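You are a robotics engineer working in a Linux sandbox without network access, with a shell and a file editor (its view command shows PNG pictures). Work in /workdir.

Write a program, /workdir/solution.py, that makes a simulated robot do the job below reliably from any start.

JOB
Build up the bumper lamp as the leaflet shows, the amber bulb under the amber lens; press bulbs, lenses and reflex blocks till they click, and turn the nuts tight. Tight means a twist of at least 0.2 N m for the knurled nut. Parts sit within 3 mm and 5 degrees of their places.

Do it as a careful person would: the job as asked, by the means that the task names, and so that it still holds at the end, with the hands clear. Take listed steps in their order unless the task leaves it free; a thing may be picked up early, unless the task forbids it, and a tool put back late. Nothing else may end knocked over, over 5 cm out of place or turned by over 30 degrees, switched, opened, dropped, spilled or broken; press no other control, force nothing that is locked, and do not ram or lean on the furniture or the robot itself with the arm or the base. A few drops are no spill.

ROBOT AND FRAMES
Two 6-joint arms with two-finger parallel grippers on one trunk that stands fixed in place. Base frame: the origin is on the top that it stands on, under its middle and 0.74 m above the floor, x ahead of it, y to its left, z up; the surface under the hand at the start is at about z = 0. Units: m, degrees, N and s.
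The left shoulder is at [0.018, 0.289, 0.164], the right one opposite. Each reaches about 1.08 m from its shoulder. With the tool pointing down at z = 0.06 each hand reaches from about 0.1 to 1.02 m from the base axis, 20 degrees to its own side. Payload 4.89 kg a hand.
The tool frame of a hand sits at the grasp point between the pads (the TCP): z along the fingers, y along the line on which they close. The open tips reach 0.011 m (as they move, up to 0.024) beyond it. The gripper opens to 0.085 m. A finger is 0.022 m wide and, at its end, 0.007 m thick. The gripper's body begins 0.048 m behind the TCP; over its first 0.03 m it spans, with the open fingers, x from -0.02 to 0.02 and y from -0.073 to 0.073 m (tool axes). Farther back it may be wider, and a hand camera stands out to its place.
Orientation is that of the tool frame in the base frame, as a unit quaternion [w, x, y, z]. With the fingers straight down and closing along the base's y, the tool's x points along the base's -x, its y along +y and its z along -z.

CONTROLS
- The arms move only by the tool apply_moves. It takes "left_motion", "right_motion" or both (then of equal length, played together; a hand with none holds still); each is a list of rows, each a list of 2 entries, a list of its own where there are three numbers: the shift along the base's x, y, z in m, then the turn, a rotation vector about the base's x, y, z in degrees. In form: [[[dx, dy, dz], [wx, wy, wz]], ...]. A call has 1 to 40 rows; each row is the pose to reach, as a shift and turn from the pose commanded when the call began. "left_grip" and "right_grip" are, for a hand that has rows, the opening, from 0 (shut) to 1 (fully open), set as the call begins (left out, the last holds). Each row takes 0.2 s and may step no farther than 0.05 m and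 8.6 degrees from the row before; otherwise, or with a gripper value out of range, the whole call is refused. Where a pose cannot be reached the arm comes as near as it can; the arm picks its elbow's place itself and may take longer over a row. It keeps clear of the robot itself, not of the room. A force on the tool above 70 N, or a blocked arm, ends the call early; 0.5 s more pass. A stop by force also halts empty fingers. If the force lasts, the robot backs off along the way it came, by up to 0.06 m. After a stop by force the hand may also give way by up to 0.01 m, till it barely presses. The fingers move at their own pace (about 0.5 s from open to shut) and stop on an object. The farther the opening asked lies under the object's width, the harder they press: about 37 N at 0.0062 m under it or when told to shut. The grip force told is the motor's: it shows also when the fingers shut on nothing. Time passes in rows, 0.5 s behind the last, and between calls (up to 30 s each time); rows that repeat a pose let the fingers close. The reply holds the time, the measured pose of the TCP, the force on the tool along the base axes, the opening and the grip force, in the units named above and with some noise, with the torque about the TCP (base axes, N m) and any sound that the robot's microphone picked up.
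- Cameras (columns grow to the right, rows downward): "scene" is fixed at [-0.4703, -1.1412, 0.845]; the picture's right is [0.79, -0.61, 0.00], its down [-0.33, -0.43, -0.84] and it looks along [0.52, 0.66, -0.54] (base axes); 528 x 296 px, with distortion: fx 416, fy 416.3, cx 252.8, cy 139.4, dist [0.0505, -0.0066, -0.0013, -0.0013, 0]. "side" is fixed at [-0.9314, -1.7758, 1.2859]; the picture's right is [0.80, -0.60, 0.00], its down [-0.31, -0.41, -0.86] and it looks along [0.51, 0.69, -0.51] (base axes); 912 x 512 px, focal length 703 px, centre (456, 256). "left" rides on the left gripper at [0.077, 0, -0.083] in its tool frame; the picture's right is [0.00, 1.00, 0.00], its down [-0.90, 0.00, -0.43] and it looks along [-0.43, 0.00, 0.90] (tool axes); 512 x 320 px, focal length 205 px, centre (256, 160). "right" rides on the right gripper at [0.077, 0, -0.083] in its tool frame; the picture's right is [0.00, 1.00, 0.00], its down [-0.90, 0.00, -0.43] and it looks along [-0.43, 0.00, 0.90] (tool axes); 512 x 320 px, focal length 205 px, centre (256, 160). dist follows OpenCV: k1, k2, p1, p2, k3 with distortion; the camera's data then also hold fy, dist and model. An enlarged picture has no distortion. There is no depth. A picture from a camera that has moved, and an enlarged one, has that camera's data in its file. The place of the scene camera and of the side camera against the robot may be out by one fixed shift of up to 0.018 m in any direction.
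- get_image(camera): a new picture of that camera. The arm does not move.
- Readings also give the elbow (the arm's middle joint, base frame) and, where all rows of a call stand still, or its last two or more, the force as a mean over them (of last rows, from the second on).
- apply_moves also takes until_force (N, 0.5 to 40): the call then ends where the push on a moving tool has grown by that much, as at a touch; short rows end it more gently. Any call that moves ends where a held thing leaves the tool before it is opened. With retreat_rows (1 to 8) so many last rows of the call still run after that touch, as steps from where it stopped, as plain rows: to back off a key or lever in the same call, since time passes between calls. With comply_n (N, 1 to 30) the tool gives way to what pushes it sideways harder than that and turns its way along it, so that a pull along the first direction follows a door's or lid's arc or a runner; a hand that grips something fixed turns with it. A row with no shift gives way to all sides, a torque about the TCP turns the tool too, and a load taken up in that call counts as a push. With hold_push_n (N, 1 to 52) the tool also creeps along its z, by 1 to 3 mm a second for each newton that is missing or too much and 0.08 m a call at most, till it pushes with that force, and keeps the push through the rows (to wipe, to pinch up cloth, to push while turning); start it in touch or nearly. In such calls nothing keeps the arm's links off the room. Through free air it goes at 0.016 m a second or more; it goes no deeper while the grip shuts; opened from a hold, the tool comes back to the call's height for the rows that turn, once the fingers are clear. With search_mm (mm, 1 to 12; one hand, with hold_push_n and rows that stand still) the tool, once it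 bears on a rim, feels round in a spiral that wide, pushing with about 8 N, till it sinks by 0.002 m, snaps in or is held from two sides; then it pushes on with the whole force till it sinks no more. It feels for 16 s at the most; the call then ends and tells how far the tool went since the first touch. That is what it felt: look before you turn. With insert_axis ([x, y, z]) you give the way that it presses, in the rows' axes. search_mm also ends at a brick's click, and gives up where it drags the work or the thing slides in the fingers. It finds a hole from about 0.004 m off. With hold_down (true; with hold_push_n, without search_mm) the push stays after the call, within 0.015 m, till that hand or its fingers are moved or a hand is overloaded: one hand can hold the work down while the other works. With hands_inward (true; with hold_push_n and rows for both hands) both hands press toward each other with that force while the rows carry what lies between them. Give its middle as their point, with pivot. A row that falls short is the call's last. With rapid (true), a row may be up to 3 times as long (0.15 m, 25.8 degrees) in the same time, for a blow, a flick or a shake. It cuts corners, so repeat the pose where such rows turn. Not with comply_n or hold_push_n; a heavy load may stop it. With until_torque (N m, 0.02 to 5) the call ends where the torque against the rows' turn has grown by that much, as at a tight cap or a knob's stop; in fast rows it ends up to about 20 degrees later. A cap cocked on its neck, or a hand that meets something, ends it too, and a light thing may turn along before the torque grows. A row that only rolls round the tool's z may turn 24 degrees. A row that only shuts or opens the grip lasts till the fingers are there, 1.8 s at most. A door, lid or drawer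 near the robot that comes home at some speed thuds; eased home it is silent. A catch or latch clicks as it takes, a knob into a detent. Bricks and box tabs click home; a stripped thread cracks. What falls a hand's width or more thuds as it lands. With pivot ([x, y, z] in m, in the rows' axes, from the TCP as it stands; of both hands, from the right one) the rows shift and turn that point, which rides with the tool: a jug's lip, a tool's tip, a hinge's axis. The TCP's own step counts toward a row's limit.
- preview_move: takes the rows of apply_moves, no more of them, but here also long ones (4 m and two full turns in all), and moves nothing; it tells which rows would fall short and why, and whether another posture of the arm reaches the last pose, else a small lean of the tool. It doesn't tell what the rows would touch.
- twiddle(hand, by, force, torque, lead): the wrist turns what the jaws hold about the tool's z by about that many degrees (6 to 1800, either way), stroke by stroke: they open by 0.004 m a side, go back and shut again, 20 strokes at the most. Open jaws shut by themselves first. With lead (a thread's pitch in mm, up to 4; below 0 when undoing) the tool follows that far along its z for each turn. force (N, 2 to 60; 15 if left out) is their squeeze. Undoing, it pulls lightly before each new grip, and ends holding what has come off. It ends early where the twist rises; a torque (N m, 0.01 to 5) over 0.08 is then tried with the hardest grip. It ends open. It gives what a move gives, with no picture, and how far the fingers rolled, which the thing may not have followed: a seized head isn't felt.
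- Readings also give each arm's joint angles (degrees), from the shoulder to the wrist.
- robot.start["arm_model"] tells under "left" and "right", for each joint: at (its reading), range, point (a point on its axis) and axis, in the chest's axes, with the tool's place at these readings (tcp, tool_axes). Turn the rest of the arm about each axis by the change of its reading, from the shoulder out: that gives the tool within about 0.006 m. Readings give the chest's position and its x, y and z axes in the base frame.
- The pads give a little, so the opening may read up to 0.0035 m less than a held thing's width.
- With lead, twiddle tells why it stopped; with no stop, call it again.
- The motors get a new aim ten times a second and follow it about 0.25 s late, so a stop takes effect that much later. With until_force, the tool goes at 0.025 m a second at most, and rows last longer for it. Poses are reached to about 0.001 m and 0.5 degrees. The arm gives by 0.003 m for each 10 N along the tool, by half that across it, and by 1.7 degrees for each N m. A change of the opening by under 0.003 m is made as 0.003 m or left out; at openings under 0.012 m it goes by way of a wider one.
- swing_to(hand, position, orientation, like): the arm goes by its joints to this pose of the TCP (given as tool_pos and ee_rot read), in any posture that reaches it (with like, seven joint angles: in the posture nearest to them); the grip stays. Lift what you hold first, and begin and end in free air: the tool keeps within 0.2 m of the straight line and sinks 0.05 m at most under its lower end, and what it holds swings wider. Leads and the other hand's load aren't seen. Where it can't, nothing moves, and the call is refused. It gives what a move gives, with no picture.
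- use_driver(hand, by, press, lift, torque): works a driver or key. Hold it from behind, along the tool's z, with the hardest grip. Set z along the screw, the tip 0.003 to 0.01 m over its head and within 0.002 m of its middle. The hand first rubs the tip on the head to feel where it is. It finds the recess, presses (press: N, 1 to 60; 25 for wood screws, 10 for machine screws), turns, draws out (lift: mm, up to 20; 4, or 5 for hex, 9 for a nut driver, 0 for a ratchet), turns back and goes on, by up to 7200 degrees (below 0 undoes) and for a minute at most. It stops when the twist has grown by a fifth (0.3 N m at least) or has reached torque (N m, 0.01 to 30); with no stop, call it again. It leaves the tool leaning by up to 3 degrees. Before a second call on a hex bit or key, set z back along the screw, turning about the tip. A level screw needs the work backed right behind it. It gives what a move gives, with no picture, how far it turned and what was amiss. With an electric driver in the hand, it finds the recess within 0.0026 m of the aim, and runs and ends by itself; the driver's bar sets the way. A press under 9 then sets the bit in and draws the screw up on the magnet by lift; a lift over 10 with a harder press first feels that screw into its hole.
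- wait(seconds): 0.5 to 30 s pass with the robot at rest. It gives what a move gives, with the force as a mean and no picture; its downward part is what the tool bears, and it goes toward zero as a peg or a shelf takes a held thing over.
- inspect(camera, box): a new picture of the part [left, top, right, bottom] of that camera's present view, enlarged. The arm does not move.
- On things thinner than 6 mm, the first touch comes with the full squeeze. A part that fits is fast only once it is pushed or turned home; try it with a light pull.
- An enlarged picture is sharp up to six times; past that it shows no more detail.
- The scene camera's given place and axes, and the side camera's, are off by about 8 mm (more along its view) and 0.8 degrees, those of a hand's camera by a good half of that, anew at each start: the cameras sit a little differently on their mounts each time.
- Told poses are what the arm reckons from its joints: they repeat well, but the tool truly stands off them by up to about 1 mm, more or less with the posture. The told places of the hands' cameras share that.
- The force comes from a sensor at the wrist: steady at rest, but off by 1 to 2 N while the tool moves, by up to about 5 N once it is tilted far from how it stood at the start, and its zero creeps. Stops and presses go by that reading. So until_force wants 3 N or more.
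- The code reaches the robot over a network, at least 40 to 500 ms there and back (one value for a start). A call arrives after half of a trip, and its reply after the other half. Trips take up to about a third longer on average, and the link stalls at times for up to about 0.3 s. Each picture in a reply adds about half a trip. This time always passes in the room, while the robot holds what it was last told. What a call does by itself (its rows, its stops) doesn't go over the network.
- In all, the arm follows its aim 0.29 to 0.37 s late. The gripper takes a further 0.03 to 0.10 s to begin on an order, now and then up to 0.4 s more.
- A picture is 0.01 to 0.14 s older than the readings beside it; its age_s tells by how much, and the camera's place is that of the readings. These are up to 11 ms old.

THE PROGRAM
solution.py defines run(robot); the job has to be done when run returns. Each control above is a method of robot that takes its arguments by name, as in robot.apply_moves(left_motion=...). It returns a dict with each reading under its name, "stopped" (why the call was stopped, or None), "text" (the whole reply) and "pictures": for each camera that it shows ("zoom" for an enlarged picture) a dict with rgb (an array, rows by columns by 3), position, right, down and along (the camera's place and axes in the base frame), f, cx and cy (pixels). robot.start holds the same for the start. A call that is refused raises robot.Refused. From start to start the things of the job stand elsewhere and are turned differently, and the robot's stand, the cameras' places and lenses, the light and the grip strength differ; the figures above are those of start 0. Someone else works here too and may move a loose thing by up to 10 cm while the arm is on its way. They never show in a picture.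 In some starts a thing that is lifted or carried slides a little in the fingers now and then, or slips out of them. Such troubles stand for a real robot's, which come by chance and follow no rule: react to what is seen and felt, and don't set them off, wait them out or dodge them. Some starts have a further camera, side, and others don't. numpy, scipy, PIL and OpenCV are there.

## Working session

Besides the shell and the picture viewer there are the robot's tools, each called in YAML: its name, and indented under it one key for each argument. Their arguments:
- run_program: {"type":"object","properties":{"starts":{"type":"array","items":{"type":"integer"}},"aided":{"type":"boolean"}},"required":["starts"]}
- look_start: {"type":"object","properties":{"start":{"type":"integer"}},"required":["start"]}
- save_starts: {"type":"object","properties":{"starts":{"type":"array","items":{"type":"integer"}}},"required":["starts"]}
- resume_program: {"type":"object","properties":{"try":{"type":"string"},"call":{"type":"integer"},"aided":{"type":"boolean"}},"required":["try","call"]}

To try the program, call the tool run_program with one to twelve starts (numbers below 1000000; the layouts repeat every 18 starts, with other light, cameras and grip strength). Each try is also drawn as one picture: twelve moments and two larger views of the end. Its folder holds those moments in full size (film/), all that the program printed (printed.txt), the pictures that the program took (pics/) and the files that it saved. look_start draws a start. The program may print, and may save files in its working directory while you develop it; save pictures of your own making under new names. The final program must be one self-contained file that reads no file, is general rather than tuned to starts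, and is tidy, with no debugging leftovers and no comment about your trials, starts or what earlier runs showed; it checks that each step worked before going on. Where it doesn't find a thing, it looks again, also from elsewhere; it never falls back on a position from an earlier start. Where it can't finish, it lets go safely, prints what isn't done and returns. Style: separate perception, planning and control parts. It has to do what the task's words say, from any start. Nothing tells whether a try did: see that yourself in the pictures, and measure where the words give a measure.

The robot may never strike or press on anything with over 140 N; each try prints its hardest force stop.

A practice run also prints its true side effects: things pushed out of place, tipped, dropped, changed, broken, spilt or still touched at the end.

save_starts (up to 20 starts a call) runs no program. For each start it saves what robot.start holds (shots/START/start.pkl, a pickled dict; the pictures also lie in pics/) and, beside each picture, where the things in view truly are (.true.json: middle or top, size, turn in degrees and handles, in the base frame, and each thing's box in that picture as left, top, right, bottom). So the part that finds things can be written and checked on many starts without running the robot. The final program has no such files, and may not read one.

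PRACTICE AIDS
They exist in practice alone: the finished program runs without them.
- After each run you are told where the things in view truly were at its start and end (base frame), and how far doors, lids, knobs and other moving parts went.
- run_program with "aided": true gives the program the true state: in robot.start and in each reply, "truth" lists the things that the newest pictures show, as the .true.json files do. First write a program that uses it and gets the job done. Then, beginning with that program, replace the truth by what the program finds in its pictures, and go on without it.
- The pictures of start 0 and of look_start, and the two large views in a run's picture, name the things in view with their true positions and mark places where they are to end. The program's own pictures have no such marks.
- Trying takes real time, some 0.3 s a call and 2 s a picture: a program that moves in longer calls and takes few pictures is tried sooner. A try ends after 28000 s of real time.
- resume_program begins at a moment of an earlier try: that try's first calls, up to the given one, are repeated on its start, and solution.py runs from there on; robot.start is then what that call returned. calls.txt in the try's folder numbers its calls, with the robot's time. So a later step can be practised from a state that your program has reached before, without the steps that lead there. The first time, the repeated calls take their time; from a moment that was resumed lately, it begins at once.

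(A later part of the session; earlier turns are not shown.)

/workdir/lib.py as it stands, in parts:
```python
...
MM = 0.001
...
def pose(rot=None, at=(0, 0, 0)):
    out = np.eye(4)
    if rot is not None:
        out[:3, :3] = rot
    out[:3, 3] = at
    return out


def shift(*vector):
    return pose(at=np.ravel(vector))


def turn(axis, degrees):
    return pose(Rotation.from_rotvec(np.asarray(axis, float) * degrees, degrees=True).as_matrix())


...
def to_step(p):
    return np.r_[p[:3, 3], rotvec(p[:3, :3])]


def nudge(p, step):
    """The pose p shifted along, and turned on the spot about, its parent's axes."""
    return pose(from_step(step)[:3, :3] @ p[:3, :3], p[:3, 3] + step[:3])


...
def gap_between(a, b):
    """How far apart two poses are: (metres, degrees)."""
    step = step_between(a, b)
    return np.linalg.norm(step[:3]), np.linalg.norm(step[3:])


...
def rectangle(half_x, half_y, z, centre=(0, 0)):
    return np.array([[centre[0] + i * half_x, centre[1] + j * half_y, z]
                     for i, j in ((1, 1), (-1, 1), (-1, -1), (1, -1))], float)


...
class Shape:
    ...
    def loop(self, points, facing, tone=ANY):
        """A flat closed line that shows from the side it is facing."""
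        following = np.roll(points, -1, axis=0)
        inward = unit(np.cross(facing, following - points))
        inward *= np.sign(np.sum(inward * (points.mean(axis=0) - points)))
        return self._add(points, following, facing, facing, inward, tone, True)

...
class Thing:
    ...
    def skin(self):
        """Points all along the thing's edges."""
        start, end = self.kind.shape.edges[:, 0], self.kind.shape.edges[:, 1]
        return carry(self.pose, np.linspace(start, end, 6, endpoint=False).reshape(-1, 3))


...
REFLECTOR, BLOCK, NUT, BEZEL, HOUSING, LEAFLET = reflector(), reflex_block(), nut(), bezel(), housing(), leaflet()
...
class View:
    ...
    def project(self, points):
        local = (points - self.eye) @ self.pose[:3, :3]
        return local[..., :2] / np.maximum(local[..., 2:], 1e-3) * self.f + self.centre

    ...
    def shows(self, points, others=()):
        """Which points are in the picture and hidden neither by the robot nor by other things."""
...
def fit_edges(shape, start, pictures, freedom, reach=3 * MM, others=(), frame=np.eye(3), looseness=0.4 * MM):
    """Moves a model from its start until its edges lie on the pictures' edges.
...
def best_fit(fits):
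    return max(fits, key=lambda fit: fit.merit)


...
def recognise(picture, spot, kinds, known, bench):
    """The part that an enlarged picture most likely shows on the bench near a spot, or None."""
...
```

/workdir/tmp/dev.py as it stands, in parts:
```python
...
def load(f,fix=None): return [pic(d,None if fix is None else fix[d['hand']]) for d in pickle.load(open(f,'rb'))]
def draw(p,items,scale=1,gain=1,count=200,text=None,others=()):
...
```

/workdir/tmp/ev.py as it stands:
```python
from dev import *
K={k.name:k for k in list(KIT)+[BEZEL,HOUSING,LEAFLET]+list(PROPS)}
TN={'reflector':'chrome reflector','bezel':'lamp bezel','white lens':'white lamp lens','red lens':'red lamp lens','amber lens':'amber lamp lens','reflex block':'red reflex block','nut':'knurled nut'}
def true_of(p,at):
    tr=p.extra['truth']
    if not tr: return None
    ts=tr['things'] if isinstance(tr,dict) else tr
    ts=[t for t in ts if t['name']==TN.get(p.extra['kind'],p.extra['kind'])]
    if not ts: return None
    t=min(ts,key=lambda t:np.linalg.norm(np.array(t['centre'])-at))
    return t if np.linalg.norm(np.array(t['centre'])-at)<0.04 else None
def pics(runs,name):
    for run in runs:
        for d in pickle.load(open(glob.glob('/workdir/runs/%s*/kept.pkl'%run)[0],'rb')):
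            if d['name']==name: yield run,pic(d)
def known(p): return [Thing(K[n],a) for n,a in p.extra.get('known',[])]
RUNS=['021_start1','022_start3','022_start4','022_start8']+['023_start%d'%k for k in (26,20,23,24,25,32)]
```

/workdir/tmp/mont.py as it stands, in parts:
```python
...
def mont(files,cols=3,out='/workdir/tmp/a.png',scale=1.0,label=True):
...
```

```bash
cd /workdir && grep -v -E " down False| shut |STATE" runs/025_start28/log.txt | cut -c1-200 | grep -n -E "spot|ADD|fallen|changes|TROUBLE|=====" | head -90
```

```text
10:  91 #53 spot [0.284 -0.412 0.012] (amber lens 0.7853 1 [279.2 -418.5 22.0 76.8 56.5 56.2])
11:  91 #53 ADD amber lens [279.2 -418.5 22.0 76.8 56.5 56.2] [-0.0008871 1 -0.004401] (amber lamp lens [-0.7881 -0.4923 0.02386] -107 90)
12:  95 #54 spot [0.156 -0.528 0.012] (reflex block 0.8732 1 [153.2 -535.2 13.0 -0.2 -0.1 90.0])
13:  95 #54 ADD reflex block [153.2 -535.2 13.0 -0.2 -0.1 90.0] [-0.001025 -0.002644 1] (red reflex block [-1.82 -1.153 0.03411] -90 0)
14:  98 #55 spot [0.288 -0.544 0.012] (reflex block 0.7758 1 [286.8 -546.7 12.9 0.0 0.1 0.1])
15:  98 #55 ADD reflex block [286.8 -546.7 12.9 0.0 0.1 0.1] [-0.001632 0.0004028 1] (red reflex block [-1.183 -1.669 -0.06309] 0 0)
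16: 106 #58 spot [0.104 -0.216 0.012] (red lens 0.8022 1 [103.0 -217.2 21.8 58.5 84.0 83.8])
17: 106 #58 ADD red lens [103.0 -217.2 21.8 58.5 84.0 83.8] [-0.00181 1 -0.001561] (red lamp lens [-0.9704 -1.191 -0.1641] 110 90)
18: 110 #60 spot [0.408 -0.532 0.012] (white lens 0.8015 1 [399.4 -528.8 22.1 87.2 26.3 26.5])
19: 110 #60 ADD white lens [399.4 -528.8 22.1 87.2 26.3 26.5] [0.002388 1 -0.0003258] (white lamp lens [-0.62 -0.7753 0.07993] 34 90)
20: 112 #61 spot [0.516 -0.468 0.012] (nut 0.9482 1 [515.3 -469.9 7.7 0.0 -0.0 0.2])
21: 112 #61 ADD nut [515.3 -469.9 7.7 0.0 -0.0 0.2] [0.0004568 1.499e-05 1] (knurled nut [-0.6878 -0.8858 -0.3488] 31 0)
22: 116 #63 spot [0.064 0.164 0.012] (amber bulb 0.8419 1 [59.8 162.7 10.1 -74.7 58.8 55.7])
23: 116 #63 ADD amber bulb [59.8 162.7 10.1 -74.7 58.8 55.7] [-0.962 -0.2732 -0.00144] (amber bulb [-1.219 -0.3283 0.1435] 178 90)
24: 118 #65 spot [0.208 0.1 0.012] (reflector 0.7311 1 [204.1 103.5 10.3 -0.2 -0.1 152.3])
25: 118 #65 ADD reflector [204.1 103.5 10.3 -0.2 -0.1 152.3] [-0.002553 -0.002388 1] (chrome reflector [-0.907 -0.4759 0.3429] 152 0)
26: 123 #66 spot [0.176 0.356 0.012] (reflector 0.5247 1 [172.0 357.8 10.3 0.1 -0.2 83.5])
27: 128 #68 spot [0.172 0.3578 0.01027] (reflector 0.526 1 [174.1 359.0 10.3 -0.1 -0.1 83.2])
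28: 131 #70 spot [0.1741 0.359 0.01033] (reflector 0.5254 1 [174.0 359.2 10.3 -0.0 -0.1 83.2])
29: 209 #70 fallen None
30: 227 #72 spot [0.416 0.076 0.012] (reflector 0.7919 1 [417.3 76.5 10.4 -0.2 -0.1 142.8])
31: 227 #72 ADD reflector [417.3 76.5 10.4 -0.2 -0.1 142.8] [-0.001998 -0.002744 1] (chrome reflector [-0.687 -0.4996 0.4026] -37 0)
32: 231 #73 spot [0.4 0.228 0.012] (clear bulb 0.9622 1 [396.8 224.1 10.1 -50.7 75.9 29.1])
33: 231 #73 ADD clear bulb [396.8 224.1 10.1 -50.7 75.9 29.1] [-0.9649 -0.2624 0.0006578] (clear bulb [-1.205 -0.8918 0.06285] 142 90)
34: 241 #76 spot [0.224 -0.604 0.012] (nut 0.9114 1 [224.5 -601.8 7.7 0.0 0.0 -0.0])
35: 241 #76 ADD nut [224.5 -601.8 7.7 0.0 0.0 -0.0] [-0.0007406 0.0004168 1] (knurled nut [0.5444 0.1688 -0.3301] -97 0)
36: 242 #77 spot [0.156 -0.508 0.012] (reflector 0.1113 1 [156.1 -505.5 17.5 90.0 -0.5 -0.5])
37: 249 #79 spot [0.148 0.008 0.012] (clear bulb 0.9594 1 [143.0 11.2 10.1 21.5 90.8 -44.5])
38: 249 #79 ADD clear bulb [143.0 11.2 10.1 21.5 90.8 -44.5] [-0.9648 -0.2629 -0.002827] (clear bulb [0.9758 -0.7503 0.08958] 48 90)
39: 253 #81 spot [0.416 -0.276 0.012] (reflector 0.2094 0.6417 [409.7 -268.3 25.8 3.3 90.0 -3.4])
40: 253 #81 ===== reflector -64
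46: 274 #95 ===== reflector 0
52: 296 #110 ===== reflector 64
53: 309 #117 changes ()
54: 311 #119 spot [0.2489 -0.08651 0.03451] None
55: 314 #121 spot [0.2489 -0.08651 0.03451] None
56: 318 #124 spot [0.2489 -0.08651 0.03451] None
57: 366 #124 fallen (reflector 0.4472 0.7292 [228.2 -90.5 20.9 86.7 74.1 68.0])
58: 400 #139 changes ()
59: 429 #162 spot [0.176 0.352 0.012] (reflector 0.5212 1 [172.7 359.5 10.4 0.0 0.0 83.2])
60: 431 #164 spot [0.1727 0.3595 0.01038] (reflector 0.528 1 [174.3 359.2 10.3 -0.1 -0.1 83.2])
61: 433 #166 spot [0.1743 0.3592 0.01026] (reflector 0.542 1 [174.1 359.1 10.3 -0.0 -0.1 83.2])
62: 493 #166 fallen (reflector 0.4781 1 [173.9 359.3 10.2 -0.1 -0.1 83.3])
63: 509 #168 spot [0.416 -0.276 0.012] (reflector 0.3961 0.9833 [398.5 -275.2 17.5 90.0 -3.5 -3.6])
64: 513 #170 spot [0.3985 -0.2752 0.01752] (reflector 0.01259 0.7831 [429.8 -266.0 17.5 73.6 62.0 62.0])
65: 520 #173 spot [0.3985 -0.2752 0.01752] (reflector 0.05798 1 [427.2 -254.8 25.8 -125.0 4.9 125.0])
66: 577 #173 fallen (reflector 0.3937 0.9415 [403.8 -260.1 27.6 77.1 71.7 62.3])
67: 601 #177 spot [0.156 -0.508 0.012] (reflector 0.1505 1 [165.5 -529.3 25.8 -2.7 89.9 2.7])
68: 635 #198 spot [0.172 0.356 0.012] (reflector 0.5164 1 [172.9 359.6 10.3 0.1 -0.0 83.3])
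69: 637 #200 spot [0.1729 0.3596 0.01032] (reflector 0.5372 1 [174.3 359.2 10.3 -0.1 -0.1 83.3])
70: 640 #202 spot [0.1743 0.3592 0.01031] (reflector 0.537 1 [174.1 359.3 10.3 -0.0 -0.1 83.2])
71: 702 #202 fallen (reflector 0.4859 1 [174.1 359.3 10.3 -0.1 -0.2 83.3])
72: 724 #204 spot [0.416 -0.276 0.012] (reflector 0.2558 0.7875 [404.2 -278.2 25.9 3.4 90.2 -3.4])
73: 727 #206 spot [0.08 -0.328 0.012] None
```

```bash
cd /workdir && grep -v -E " down False| shut |STATE" runs/025_start29/log.txt | cut -c1-220 | awk '/===== clear bulb/{f=1} f' | head -50; grep -n -B12 -A12 TROUBLE runs/025_start49/log.txt | cut -c1-200
```

```text
 282 #133 ===== clear bulb -64
 282 #133 leg clear bulb (left True 4.171 0.006 [16.8 4.8 21.2 155.9 21.6 -72.7] [200.6 -164.3 50.2 0.1 0.0 89.9])
 296 #139 refit clear bulb 0.9625 1 [0.2 -1.4 -0.0 -0.7 1.2 -0.3]
 298 #139 joint 0.9538 1 [-0.1 0.3 -0.0 -90.5 154.9 -0.1]
 302 #143 no free way for the left arm
 304 #143 leg clear bulb None
 309 #146 leg clear bulb (right True 6.275 0.006 [-16.2 -4.3 22.6 -160.0 -20.7 -66.3] [200.6 -164.3 50.2 -0.0 0.1 -90.1])
 327 #153 refit clear bulb 0.05492 1 [2.0 11.0 -0.4 -0.8 1.4 -15.4]
 327 #153 TROUBLE the clear bulb is not where it was
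 333 #156 spot [0.464 0.264 0.012] (clear bulb 0.9271 1 [470.4 260.4 10.0 66.6 -83.7 -96.1])
 333 #156 ADD clear bulb [470.4 260.4 10.0 66.6 -83.7 -96.1] [-0.2149 0.9766 0.0003251] (clear bulb [0.4409 0.447 0.04592] 65 90)
 333 #156 leg clear bulb (right True 4.398 0.006 [-3.4 15.5 23.8 91.1 113.3 -33.1] [200.6 -164.3 50.2 -0.0 0.1 -90.1])
 340 #160 refit clear bulb 0.9187 1 [0.1 -0.4 0.2 1.5 -0.7 0.1]
 341 #160 joint 0.9278 1 [-0.4 0.2 0.0 161.8 -76.3 0.1]
 346 #164 no free way for the right arm
 347 #164 leg clear bulb None
 350 #167 leg clear bulb None
 350 #167 TROUBLE the clear bulb lies where no grasp was found for it
 355 #170 changes ()
 355 #170 fallen False
 378 #193 changes ([0.484 0.248 0.012] [0.16 -0.252 0.023])
 378 #193 fallen False
 378 #193 fallen False
 406 #225 fallen False
 436 #252 fallen False
 436 #252 fallen False
 437 #252 fallen False
 437 #252 leg clear bulb None
 437 #252 TROUBLE the clear bulb lies where no grasp was found for it
 446 #261 changes ([0.48 0.252 0.012])
 449 #262 spot [0.48 0.252 0.012] (clear bulb 0.9384 1 [468.3 251.9 10.0 -63.3 -69.3 49.4])
 449 #262 ADD clear bulb [468.3 251.9 10.0 -63.3 -69.3 49.4] [0.2733 -0.9619 0.0005347] (clear bulb [0.3387 -1.06 0.04753] -101 90)
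 449 #262 fallen False
 472 #285 changes ()
 498 #317 fallen False
 498 #317 fallen False
 525 #344 fallen False
 526 #344 fallen False
 526 #344 leg clear bulb None
 526 #344 TROUBLE the clear bulb lies where no grasp was found for it
 537 #355 changes ([0.476 0.252 0.012])
 541 #356 spot [0.476 0.252 0.012] (clear bulb 0.8611 1 [467.3 252.4 10.0 76.2 -70.5 -88.3])
 541 #356 ADD clear bulb [467.3 252.4 10.0 76.2 -70.5 -88.3] [-0.2661 0.9639 0.001057] (clear bulb [-0.745 -0.5811 -0.007534] -101 90)
 562 #379 changes ()
 587 #411 fallen False
 588 #411 fallen False
 588 #411 fallen False
 617 #438 fallen False
 617 #438 fallen False
 617 #438 fallen False
53- 365 #101 shut 0.0348 0.035
54- 370 #104 in hand 0.8061 0.8792 [-0.2 0.1 2.8 -0.0 0.0 -0.1]
55- 378 #107 pushed [0.7 0.6 0.6 -0.2 -0.4 -0.2] [-0.3 0.6 0.8]
56- 380 #110 seated 0.7035 0.9167 [0.5 0.1 1.2 0.0 0.0 -0.3]
57- 380 #110 STATE None
58- 380 #110 ===== reflector 0
59- 382 #110 leg reflector (left False 12.74 0.006 [-13.3 0.0 19.0 171.7 -0.0 54.1] [440.0 240.0 10.3 -0.0 0.0 -70.8])
60- 392 #115 refit reflector 0.7752 1 [0.1 0.4 0.6 -0.1 0.0 -0.3]
61- 394 #117 down False [0.0 -0.2 0.4 -0.1 -0.0 -0.2]
62- 395 #118 shut 0.0348 0.035
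63- 405 #122 in hand 0.7049 0.8417 [-0.5 -0.2 -1.0 0.1 0.0 -0.1]
64- 409 #124 set down True [0.3 -0.0 21.0 0.0 0.4 0.1]
65: 410 #125 TROUBLE something lies where the part was to be set down
66- 411 #125 leg reflector (left False 10.11 0.006 [-12.4 -0.2 18.5 171.6 -0.2 54.1] [520.0 360.0 10.2 0.0 -0.0 -10.7])
67- 415 #127 in hand 0.6864 0.85 [0.6 -0.8 0.3 -0.0 -0.0 0.0]
68- 421 #130 set down True [0.6 -0.1 1.1 -0.0 0.2 -0.0]
69- 423 #132 leg reflector (left True 0.8066 0.006 [0.0 0.0 21.7 0.0 180.0 0.0] [249.2 -99.7 33.4 0.3 0.3 89.9])
70- 427 #135 refit reflector 0.7258 1 [-0.8 -0.3 0.0 -0.0 -0.1 0.1]
71- 429 #137 down False [0.0 -0.1 -0.3 -0.2 -0.1 0.0]
72- 430 #138 shut 0.0348 0.035
73- 437 #141 in hand 0.8213 0.8833 [-0.9 0.1 -0.2 0.0 -0.0 0.0]
74- 443 #144 pushed [0.4 -0.6 0.9 -0.2 -0.4 0.4] [1.9 0.8 7.3]
75- 445 #147 seated 0.7953 0.9167 [0.2 -1.4 1.7 0.2 0.2 0.4]
76- 445 #147 STATE None
77- 445 #147 ===== reflector 64
```

```bash
cd /workdir/tmp && cat > t23.py <<'E'
from ev import *
ims=[]
for run,p in pics(['025_start28'],'spot'):
    if p.extra['call'] not in (65,66,68,70,72,168): continue
    kn=known(p)
    f=recognise(p,p.extra['spot'],[REFLECTOR],kn,(shift(.3,0,0),np.array([.4,.8,.1])))
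    ims.append(draw(p,[(REFLECTOR.shape,f.thing.pose)],text='%s %d %.2f'%(run,p.extra['call'],f.likeness),others=kn,scale=1.2,count=120))
mont(ims,3)
E
python3 t23.py
```

```text
(no output)
```

View /workdir/tmp/a.png

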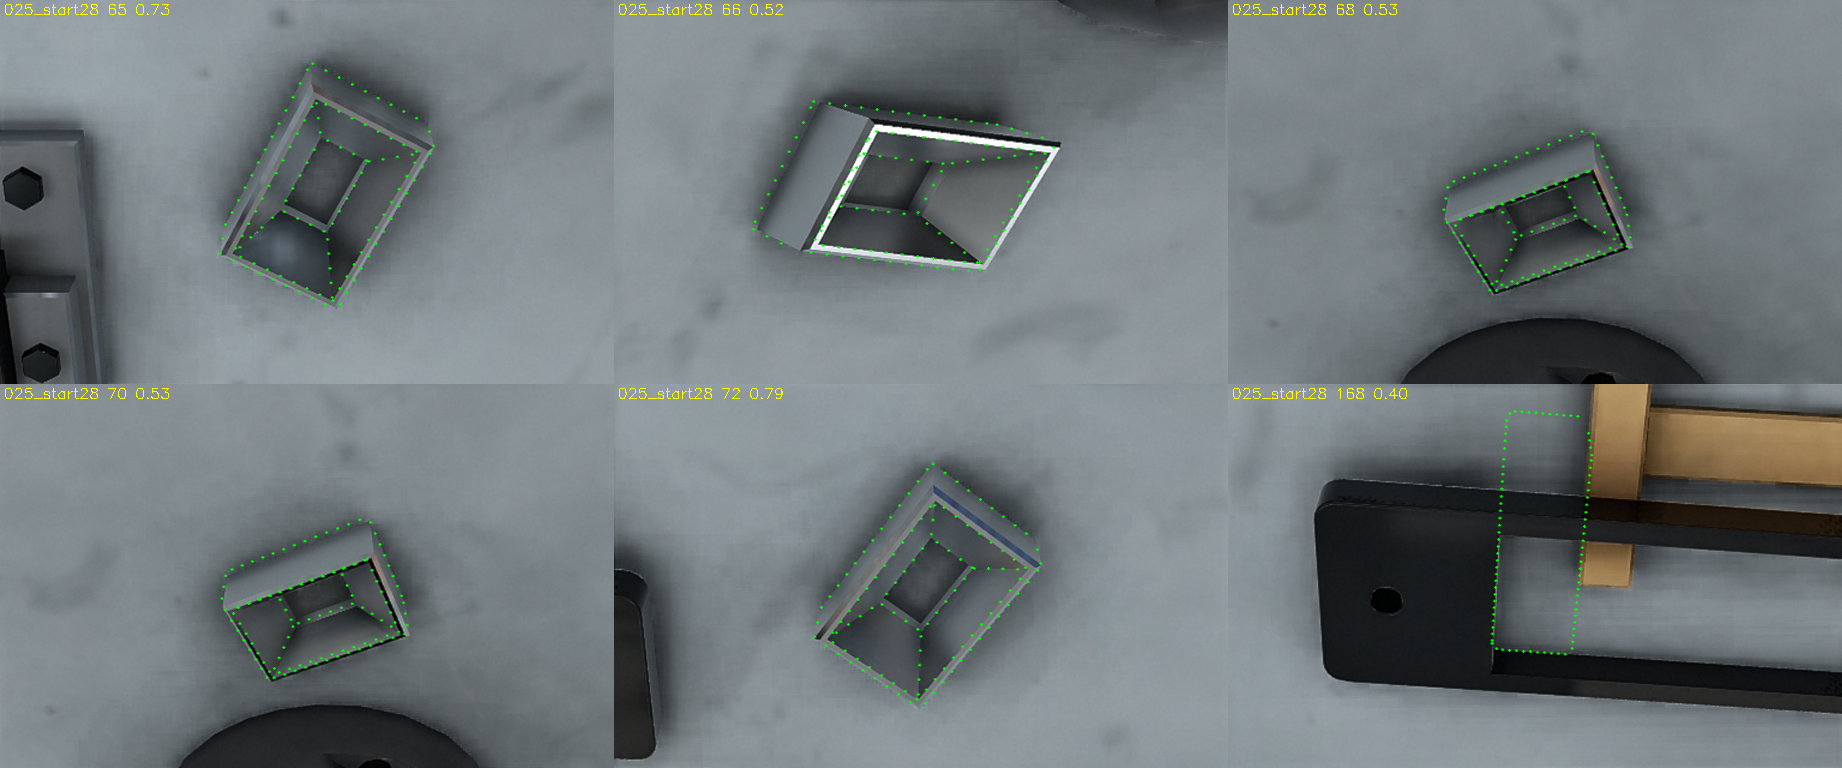

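```bash
cd /workdir/tmp && cat > t24.py <<'E'
from ev import *
import collections,json
for run in ['025_start28','025_start18','025_start29','025_start49','023_start20']:
    seen={}
    for d in pickle.load(open('/workdir/runs/%s/kept.pkl'%run,'rb')):
        tr=d['truth']
        if not tr: continue
        for t in (tr['things'] if isinstance(tr,dict) else tr):
            if t['name']=='chrome reflector' and t['centre'][2]<0.02: seen[tuple(np.round(t['centre'],2))]={k:v for k,v in t.items() if k not in('name','box','boxes')}
    print(run)
    for v in list(seen.values())[:4]: print('  ',v)
E
python3 t24.py; ls ../shots | head -30
```

```text
025_start28
   {'centre': [0.173, 0.36, 0.01], 'size': [0.052, 0.035, 0.02], 'yaw': 83.0, 'tilt': 0, 'foot_top_z': [0.0, 0.02]}
   {'centre': [0.418, 0.077, 0.01], 'size': [0.052, 0.035, 0.02], 'yaw': -37.0, 'tilt': 0, 'foot_top_z': [0.0, 0.02]}
   {'centre': [0.205, 0.104, 0.01], 'size': [0.052, 0.035, 0.02], 'yaw': 152.0, 'tilt': 0, 'foot_top_z': [0.0, 0.02]}
025_start18
   {'centre': [0.157, 0.263, 0.01], 'size': [0.052, 0.035, 0.02], 'yaw': -166.0, 'tilt': 0, 'foot_top_z': [0.0, 0.02]}
   {'centre': [0.08, 0.103, 0.01], 'size': [0.052, 0.035, 0.02], 'yaw': -142.0, 'tilt': 0, 'foot_top_z': [0.0, 0.02]}
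   {'centre': [0.413, 0.12, 0.01], 'size': [0.052, 0.035, 0.02], 'yaw': 53.0, 'tilt': 0, 'foot_top_z': [0.0, 0.02]}
025_start29
   {'centre': [0.356, 0.137, 0.01], 'size': [0.052, 0.035, 0.02], 'yaw': -55.0, 'tilt': 0, 'foot_top_z': [0.0, 0.02]}
   {'centre': [0.196, 0.266, 0.01], 'size': [0.052, 0.035, 0.02], 'yaw': 69.0, 'tilt': 0, 'foot_top_z': [0.0, 0.02]}
   {'centre': [0.194, 0.151, 0.01], 'size': [0.052, 0.035, 0.02], 'yaw': -113.0, 'tilt': 0, 'foot_top_z': [0.0, 0.02]}
025_start49
   {'centre': [0.404, 0.259, 0.01], 'size': [0.052, 0.035, 0.02], 'yaw': 7.0, 'tilt': 0, 'foot_top_z': [0.0, 0.02]}
   {'centre': [0.116, 0.3, 0.01], 'size': [0.052, 0.035, 0.02], 'yaw': 79.0, 'tilt': 0, 'foot_top_z': [0.0, 0.02]}
   {'centre': [0.128, -0.049, 0.01], 'size': [0.052, 0.035, 0.02], 'yaw': 8.0, 'tilt': 0, 'foot_top_z': [0.0, 0.02]}
   {'centre': [0.52, 0.36, 0.01], 'size': [0.052, 0.035, 0.02], 'yaw': -23.0, 'tilt': 0, 'foot_top_z': [0.0, 0.02]}
023_start20
   {'centre': [0.216, 0.586, 0.01], 'size': [0.052, 0.035, 0.02], 'yaw': 56.0, 'tilt': 0, 'foot_top_z': [0.0, 0.02]}
   {'centre': [0.1, 0.716, 0.01], 'size': [0.052, 0.035, 0.02], 'yaw': -55.0, 'tilt': 0, 'foot_top_z': [0.0, 0.02]}
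   {'centre': [0.401, 0.621, 0.01], 'size': [0.052, 0.035, 0.02], 'yaw': 117.0, 'tilt': 0, 'foot_top_z': [0.0, 0.02]}
   {'centre': [0.501, -0.02, 0.01], 'size': [0.052, 0.035, 0.02], 'yaw': 116.0, 'tilt': 0, 'foot_top_z': [0.0, 0.02]}
0
1
10
11
12
13
14
15
16
17
2
3
4
5
6
7
8
9
```

```bash
cd /workdir/tmp && grep -E "calibration" ../runs/025_start28/log.txt; cat > t23.py <<'E'
from ev import *
ims=[]
for run,p in pics(['025_start28'],'spot'):
    if p.extra['call'] not in (65,66,68): continue
    kn=known(p)
    f=recognise(p,p.extra['spot'],[REFLECTOR],kn,(shift(.3,0,0),np.array([.4,.8,.1])))
    g=f.thing.pose
    for r in (4,3,2):
        h=fit_edges(REFLECTOR.shape,g,[p],[0.01]*3+[3,3,3],r*MM,kn); g=h.pose
    print(p.hand,p.f,p.eye,f.likeness,h.score,to_step(f.thing.pose)*U,to_step(g)*U)
    c=p.project(g[:3,3]).astype(int)
    for at in (f.thing.pose,g):
        im=draw(p,[(REFLECTOR.shape,at)],others=kn,scale=3,count=160,gain=1.4)
        im=cv2.copyMakeBorder(im,500,500,500,500,0)
        ims.append(im[500+c[1]*3-300:500+c[1]*3+300,500+c[0]*3-420:500+c[0]*3+420])
mont(ims,2)
E
python3 t23.py
```

```text
  50 #37 calibration right [0.6 4.4 -6.2 -0.1 0.1 -0.1] [250.5 -150.0 0.4 -0.0 0.2 90.0] 6
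  72 #51 calibration left [-0.8 -3.2 2.2 -0.2 0.2 0.1] [248.9 -150.6 0.3 0.0 0.2 90.0] 6
left 1011.2 [0.09 0.1  0.31] 0.731141385675178 0.7283731479427621 [204.09 103.52  10.34  -0.24  -0.13 152.34] [203.87 103.52  11.01  -0.79  -0.4  152.29]
left 947.4 [0.09 0.1  0.31] 0.5246901564869418 0.6902271275391466 [171.99 357.81  10.27   0.07  -0.25  83.47] [172.3  359.41   9.6    1.59  -2.04  83.63]
left 622.3 [0.3  0.29 0.22] 0.5260109941219395 0.590926265643256 [174.06 359.03  10.33  -0.07  -0.12  83.2 ] [179.64 356.15  20.36   1.52  -2.79  81.41]
```

View /workdir/tmp/a.png

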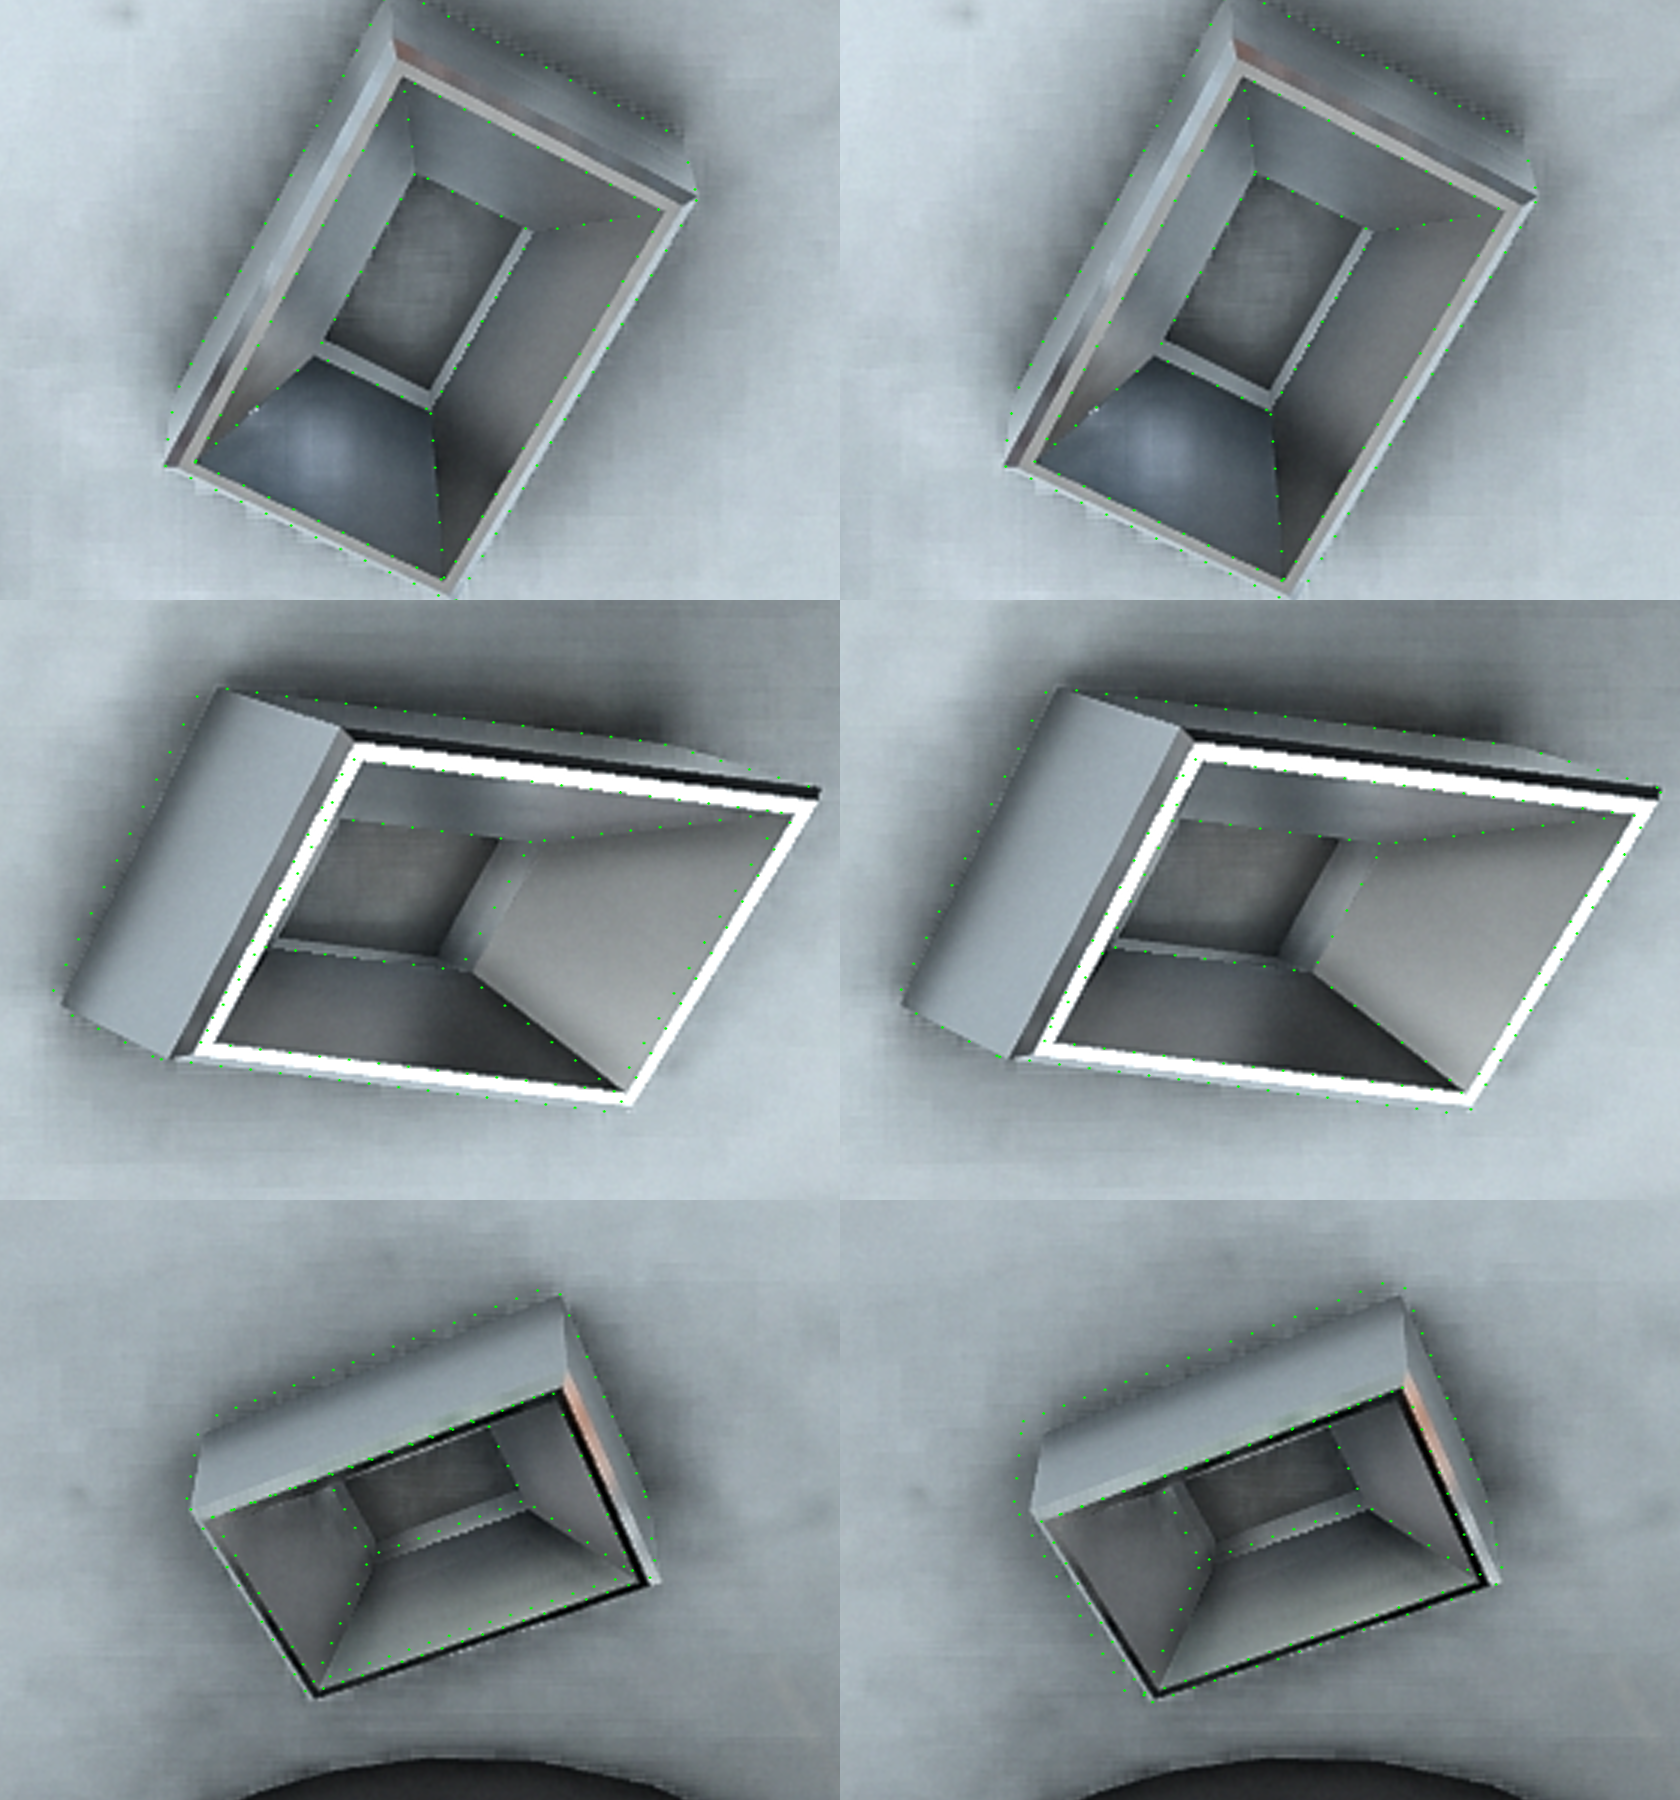

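```bash
cd /workdir/tmp && cat > t25.py <<'E'
from ev import *
import lib,copy
RUNS2=RUNS[4:]+['025_start%d'%k for k in (18,27,28,29,30,49)]
base=REFLECTOR.shape
v1=copy.deepcopy(base).loop(rectangle(24.7,16.4,20.5),Z)
v2=copy.deepcopy(v1).loop(rectangle(11.5,7.05,0),Z)
data=[]
for name in ('spot','refit'):
  for run,p in pics(RUNS2,name):
    if name=='refit' and p.extra['kind']!='reflector': continue
    p.extra['kind']='reflector'
    t=true_of(p,p.extra['spot'] if name=='spot' else p.extra['at'][:3,3])
    if not t or t['centre'][2]>0.012 or t['tilt']>3: continue
    at=shift(t['centre'])@turn(Z,t['yaw']); kn=[k for k in known(p) if np.linalg.norm(k.at-at[:3,3])>0.01]
    if p.shows(Thing(REFLECTOR,at).skin(),kn).mean()<0.9: continue
    data.append((run,p,at,kn))
print(len(data))
rng=np.random.default_rng(0)
starts=[[nudge(at,np.r_[rng.normal(0,.0012,2),0,0,0,rng.normal(0,3)]) for _ in range(4)] for run,p,at,kn in data]
def fitted(sh,at,p,kn,reach=3*MM): return fit_edges(sh,at,[p],[.004,.004,.0005,.3,.3,8],reach,kn)
for nm,sh in (('base',base),('rim',v1),('rim+hole',v2)):
  for multi in (0,1):
    sc=[];er=[]
    for (run,p,at,kn),ss in zip(data,starts):
        fs=[]
        for s in ss:
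            f=fitted(sh,s,p,kn)
            if multi: f=best_fit([f]+[fitted(sh,f.pose@shift(*d),p,kn,0.8*MM) for d in ((.0014,0,0),(-.0014,0,0),(0,.0014,0),(0,-.0014,0))])
            fs.append(f)
        sc+=[f.score for f in fs]; b=best_fit(fs+[fitted(sh,at,p,kn,MM)])
        er+=[gap_between(f.pose,b.pose)[0]*1e3 for f in fs]
    print(nm,multi,'score pct',np.percentile(sc,[0,2,10,50]),'off>0.7mm %.3f'%np.mean(np.array(er)>.7))
E
time python3 t25.py
```

```text
103
base 0 score pct [0.29 0.41 0.49 0.75] off>0.7mm 0.163
base 1 score pct [0.46 0.48 0.6  0.77] off>0.7mm 0.007
rim 0 score pct [0.31 0.46 0.54 0.74] off>0.7mm 0.150
rim 1 score pct [0.46 0.5  0.61 0.75] off>0.7mm 0.007
rim+hole 0 score pct [0.32 0.46 0.53 0.72] off>0.7mm 0.121
rim+hole 1 score pct [0.45 0.47 0.58 0.73] off>0.7mm 0.015
real	5m12.848s
user	5m11.679s
sys	0m0.593s
```

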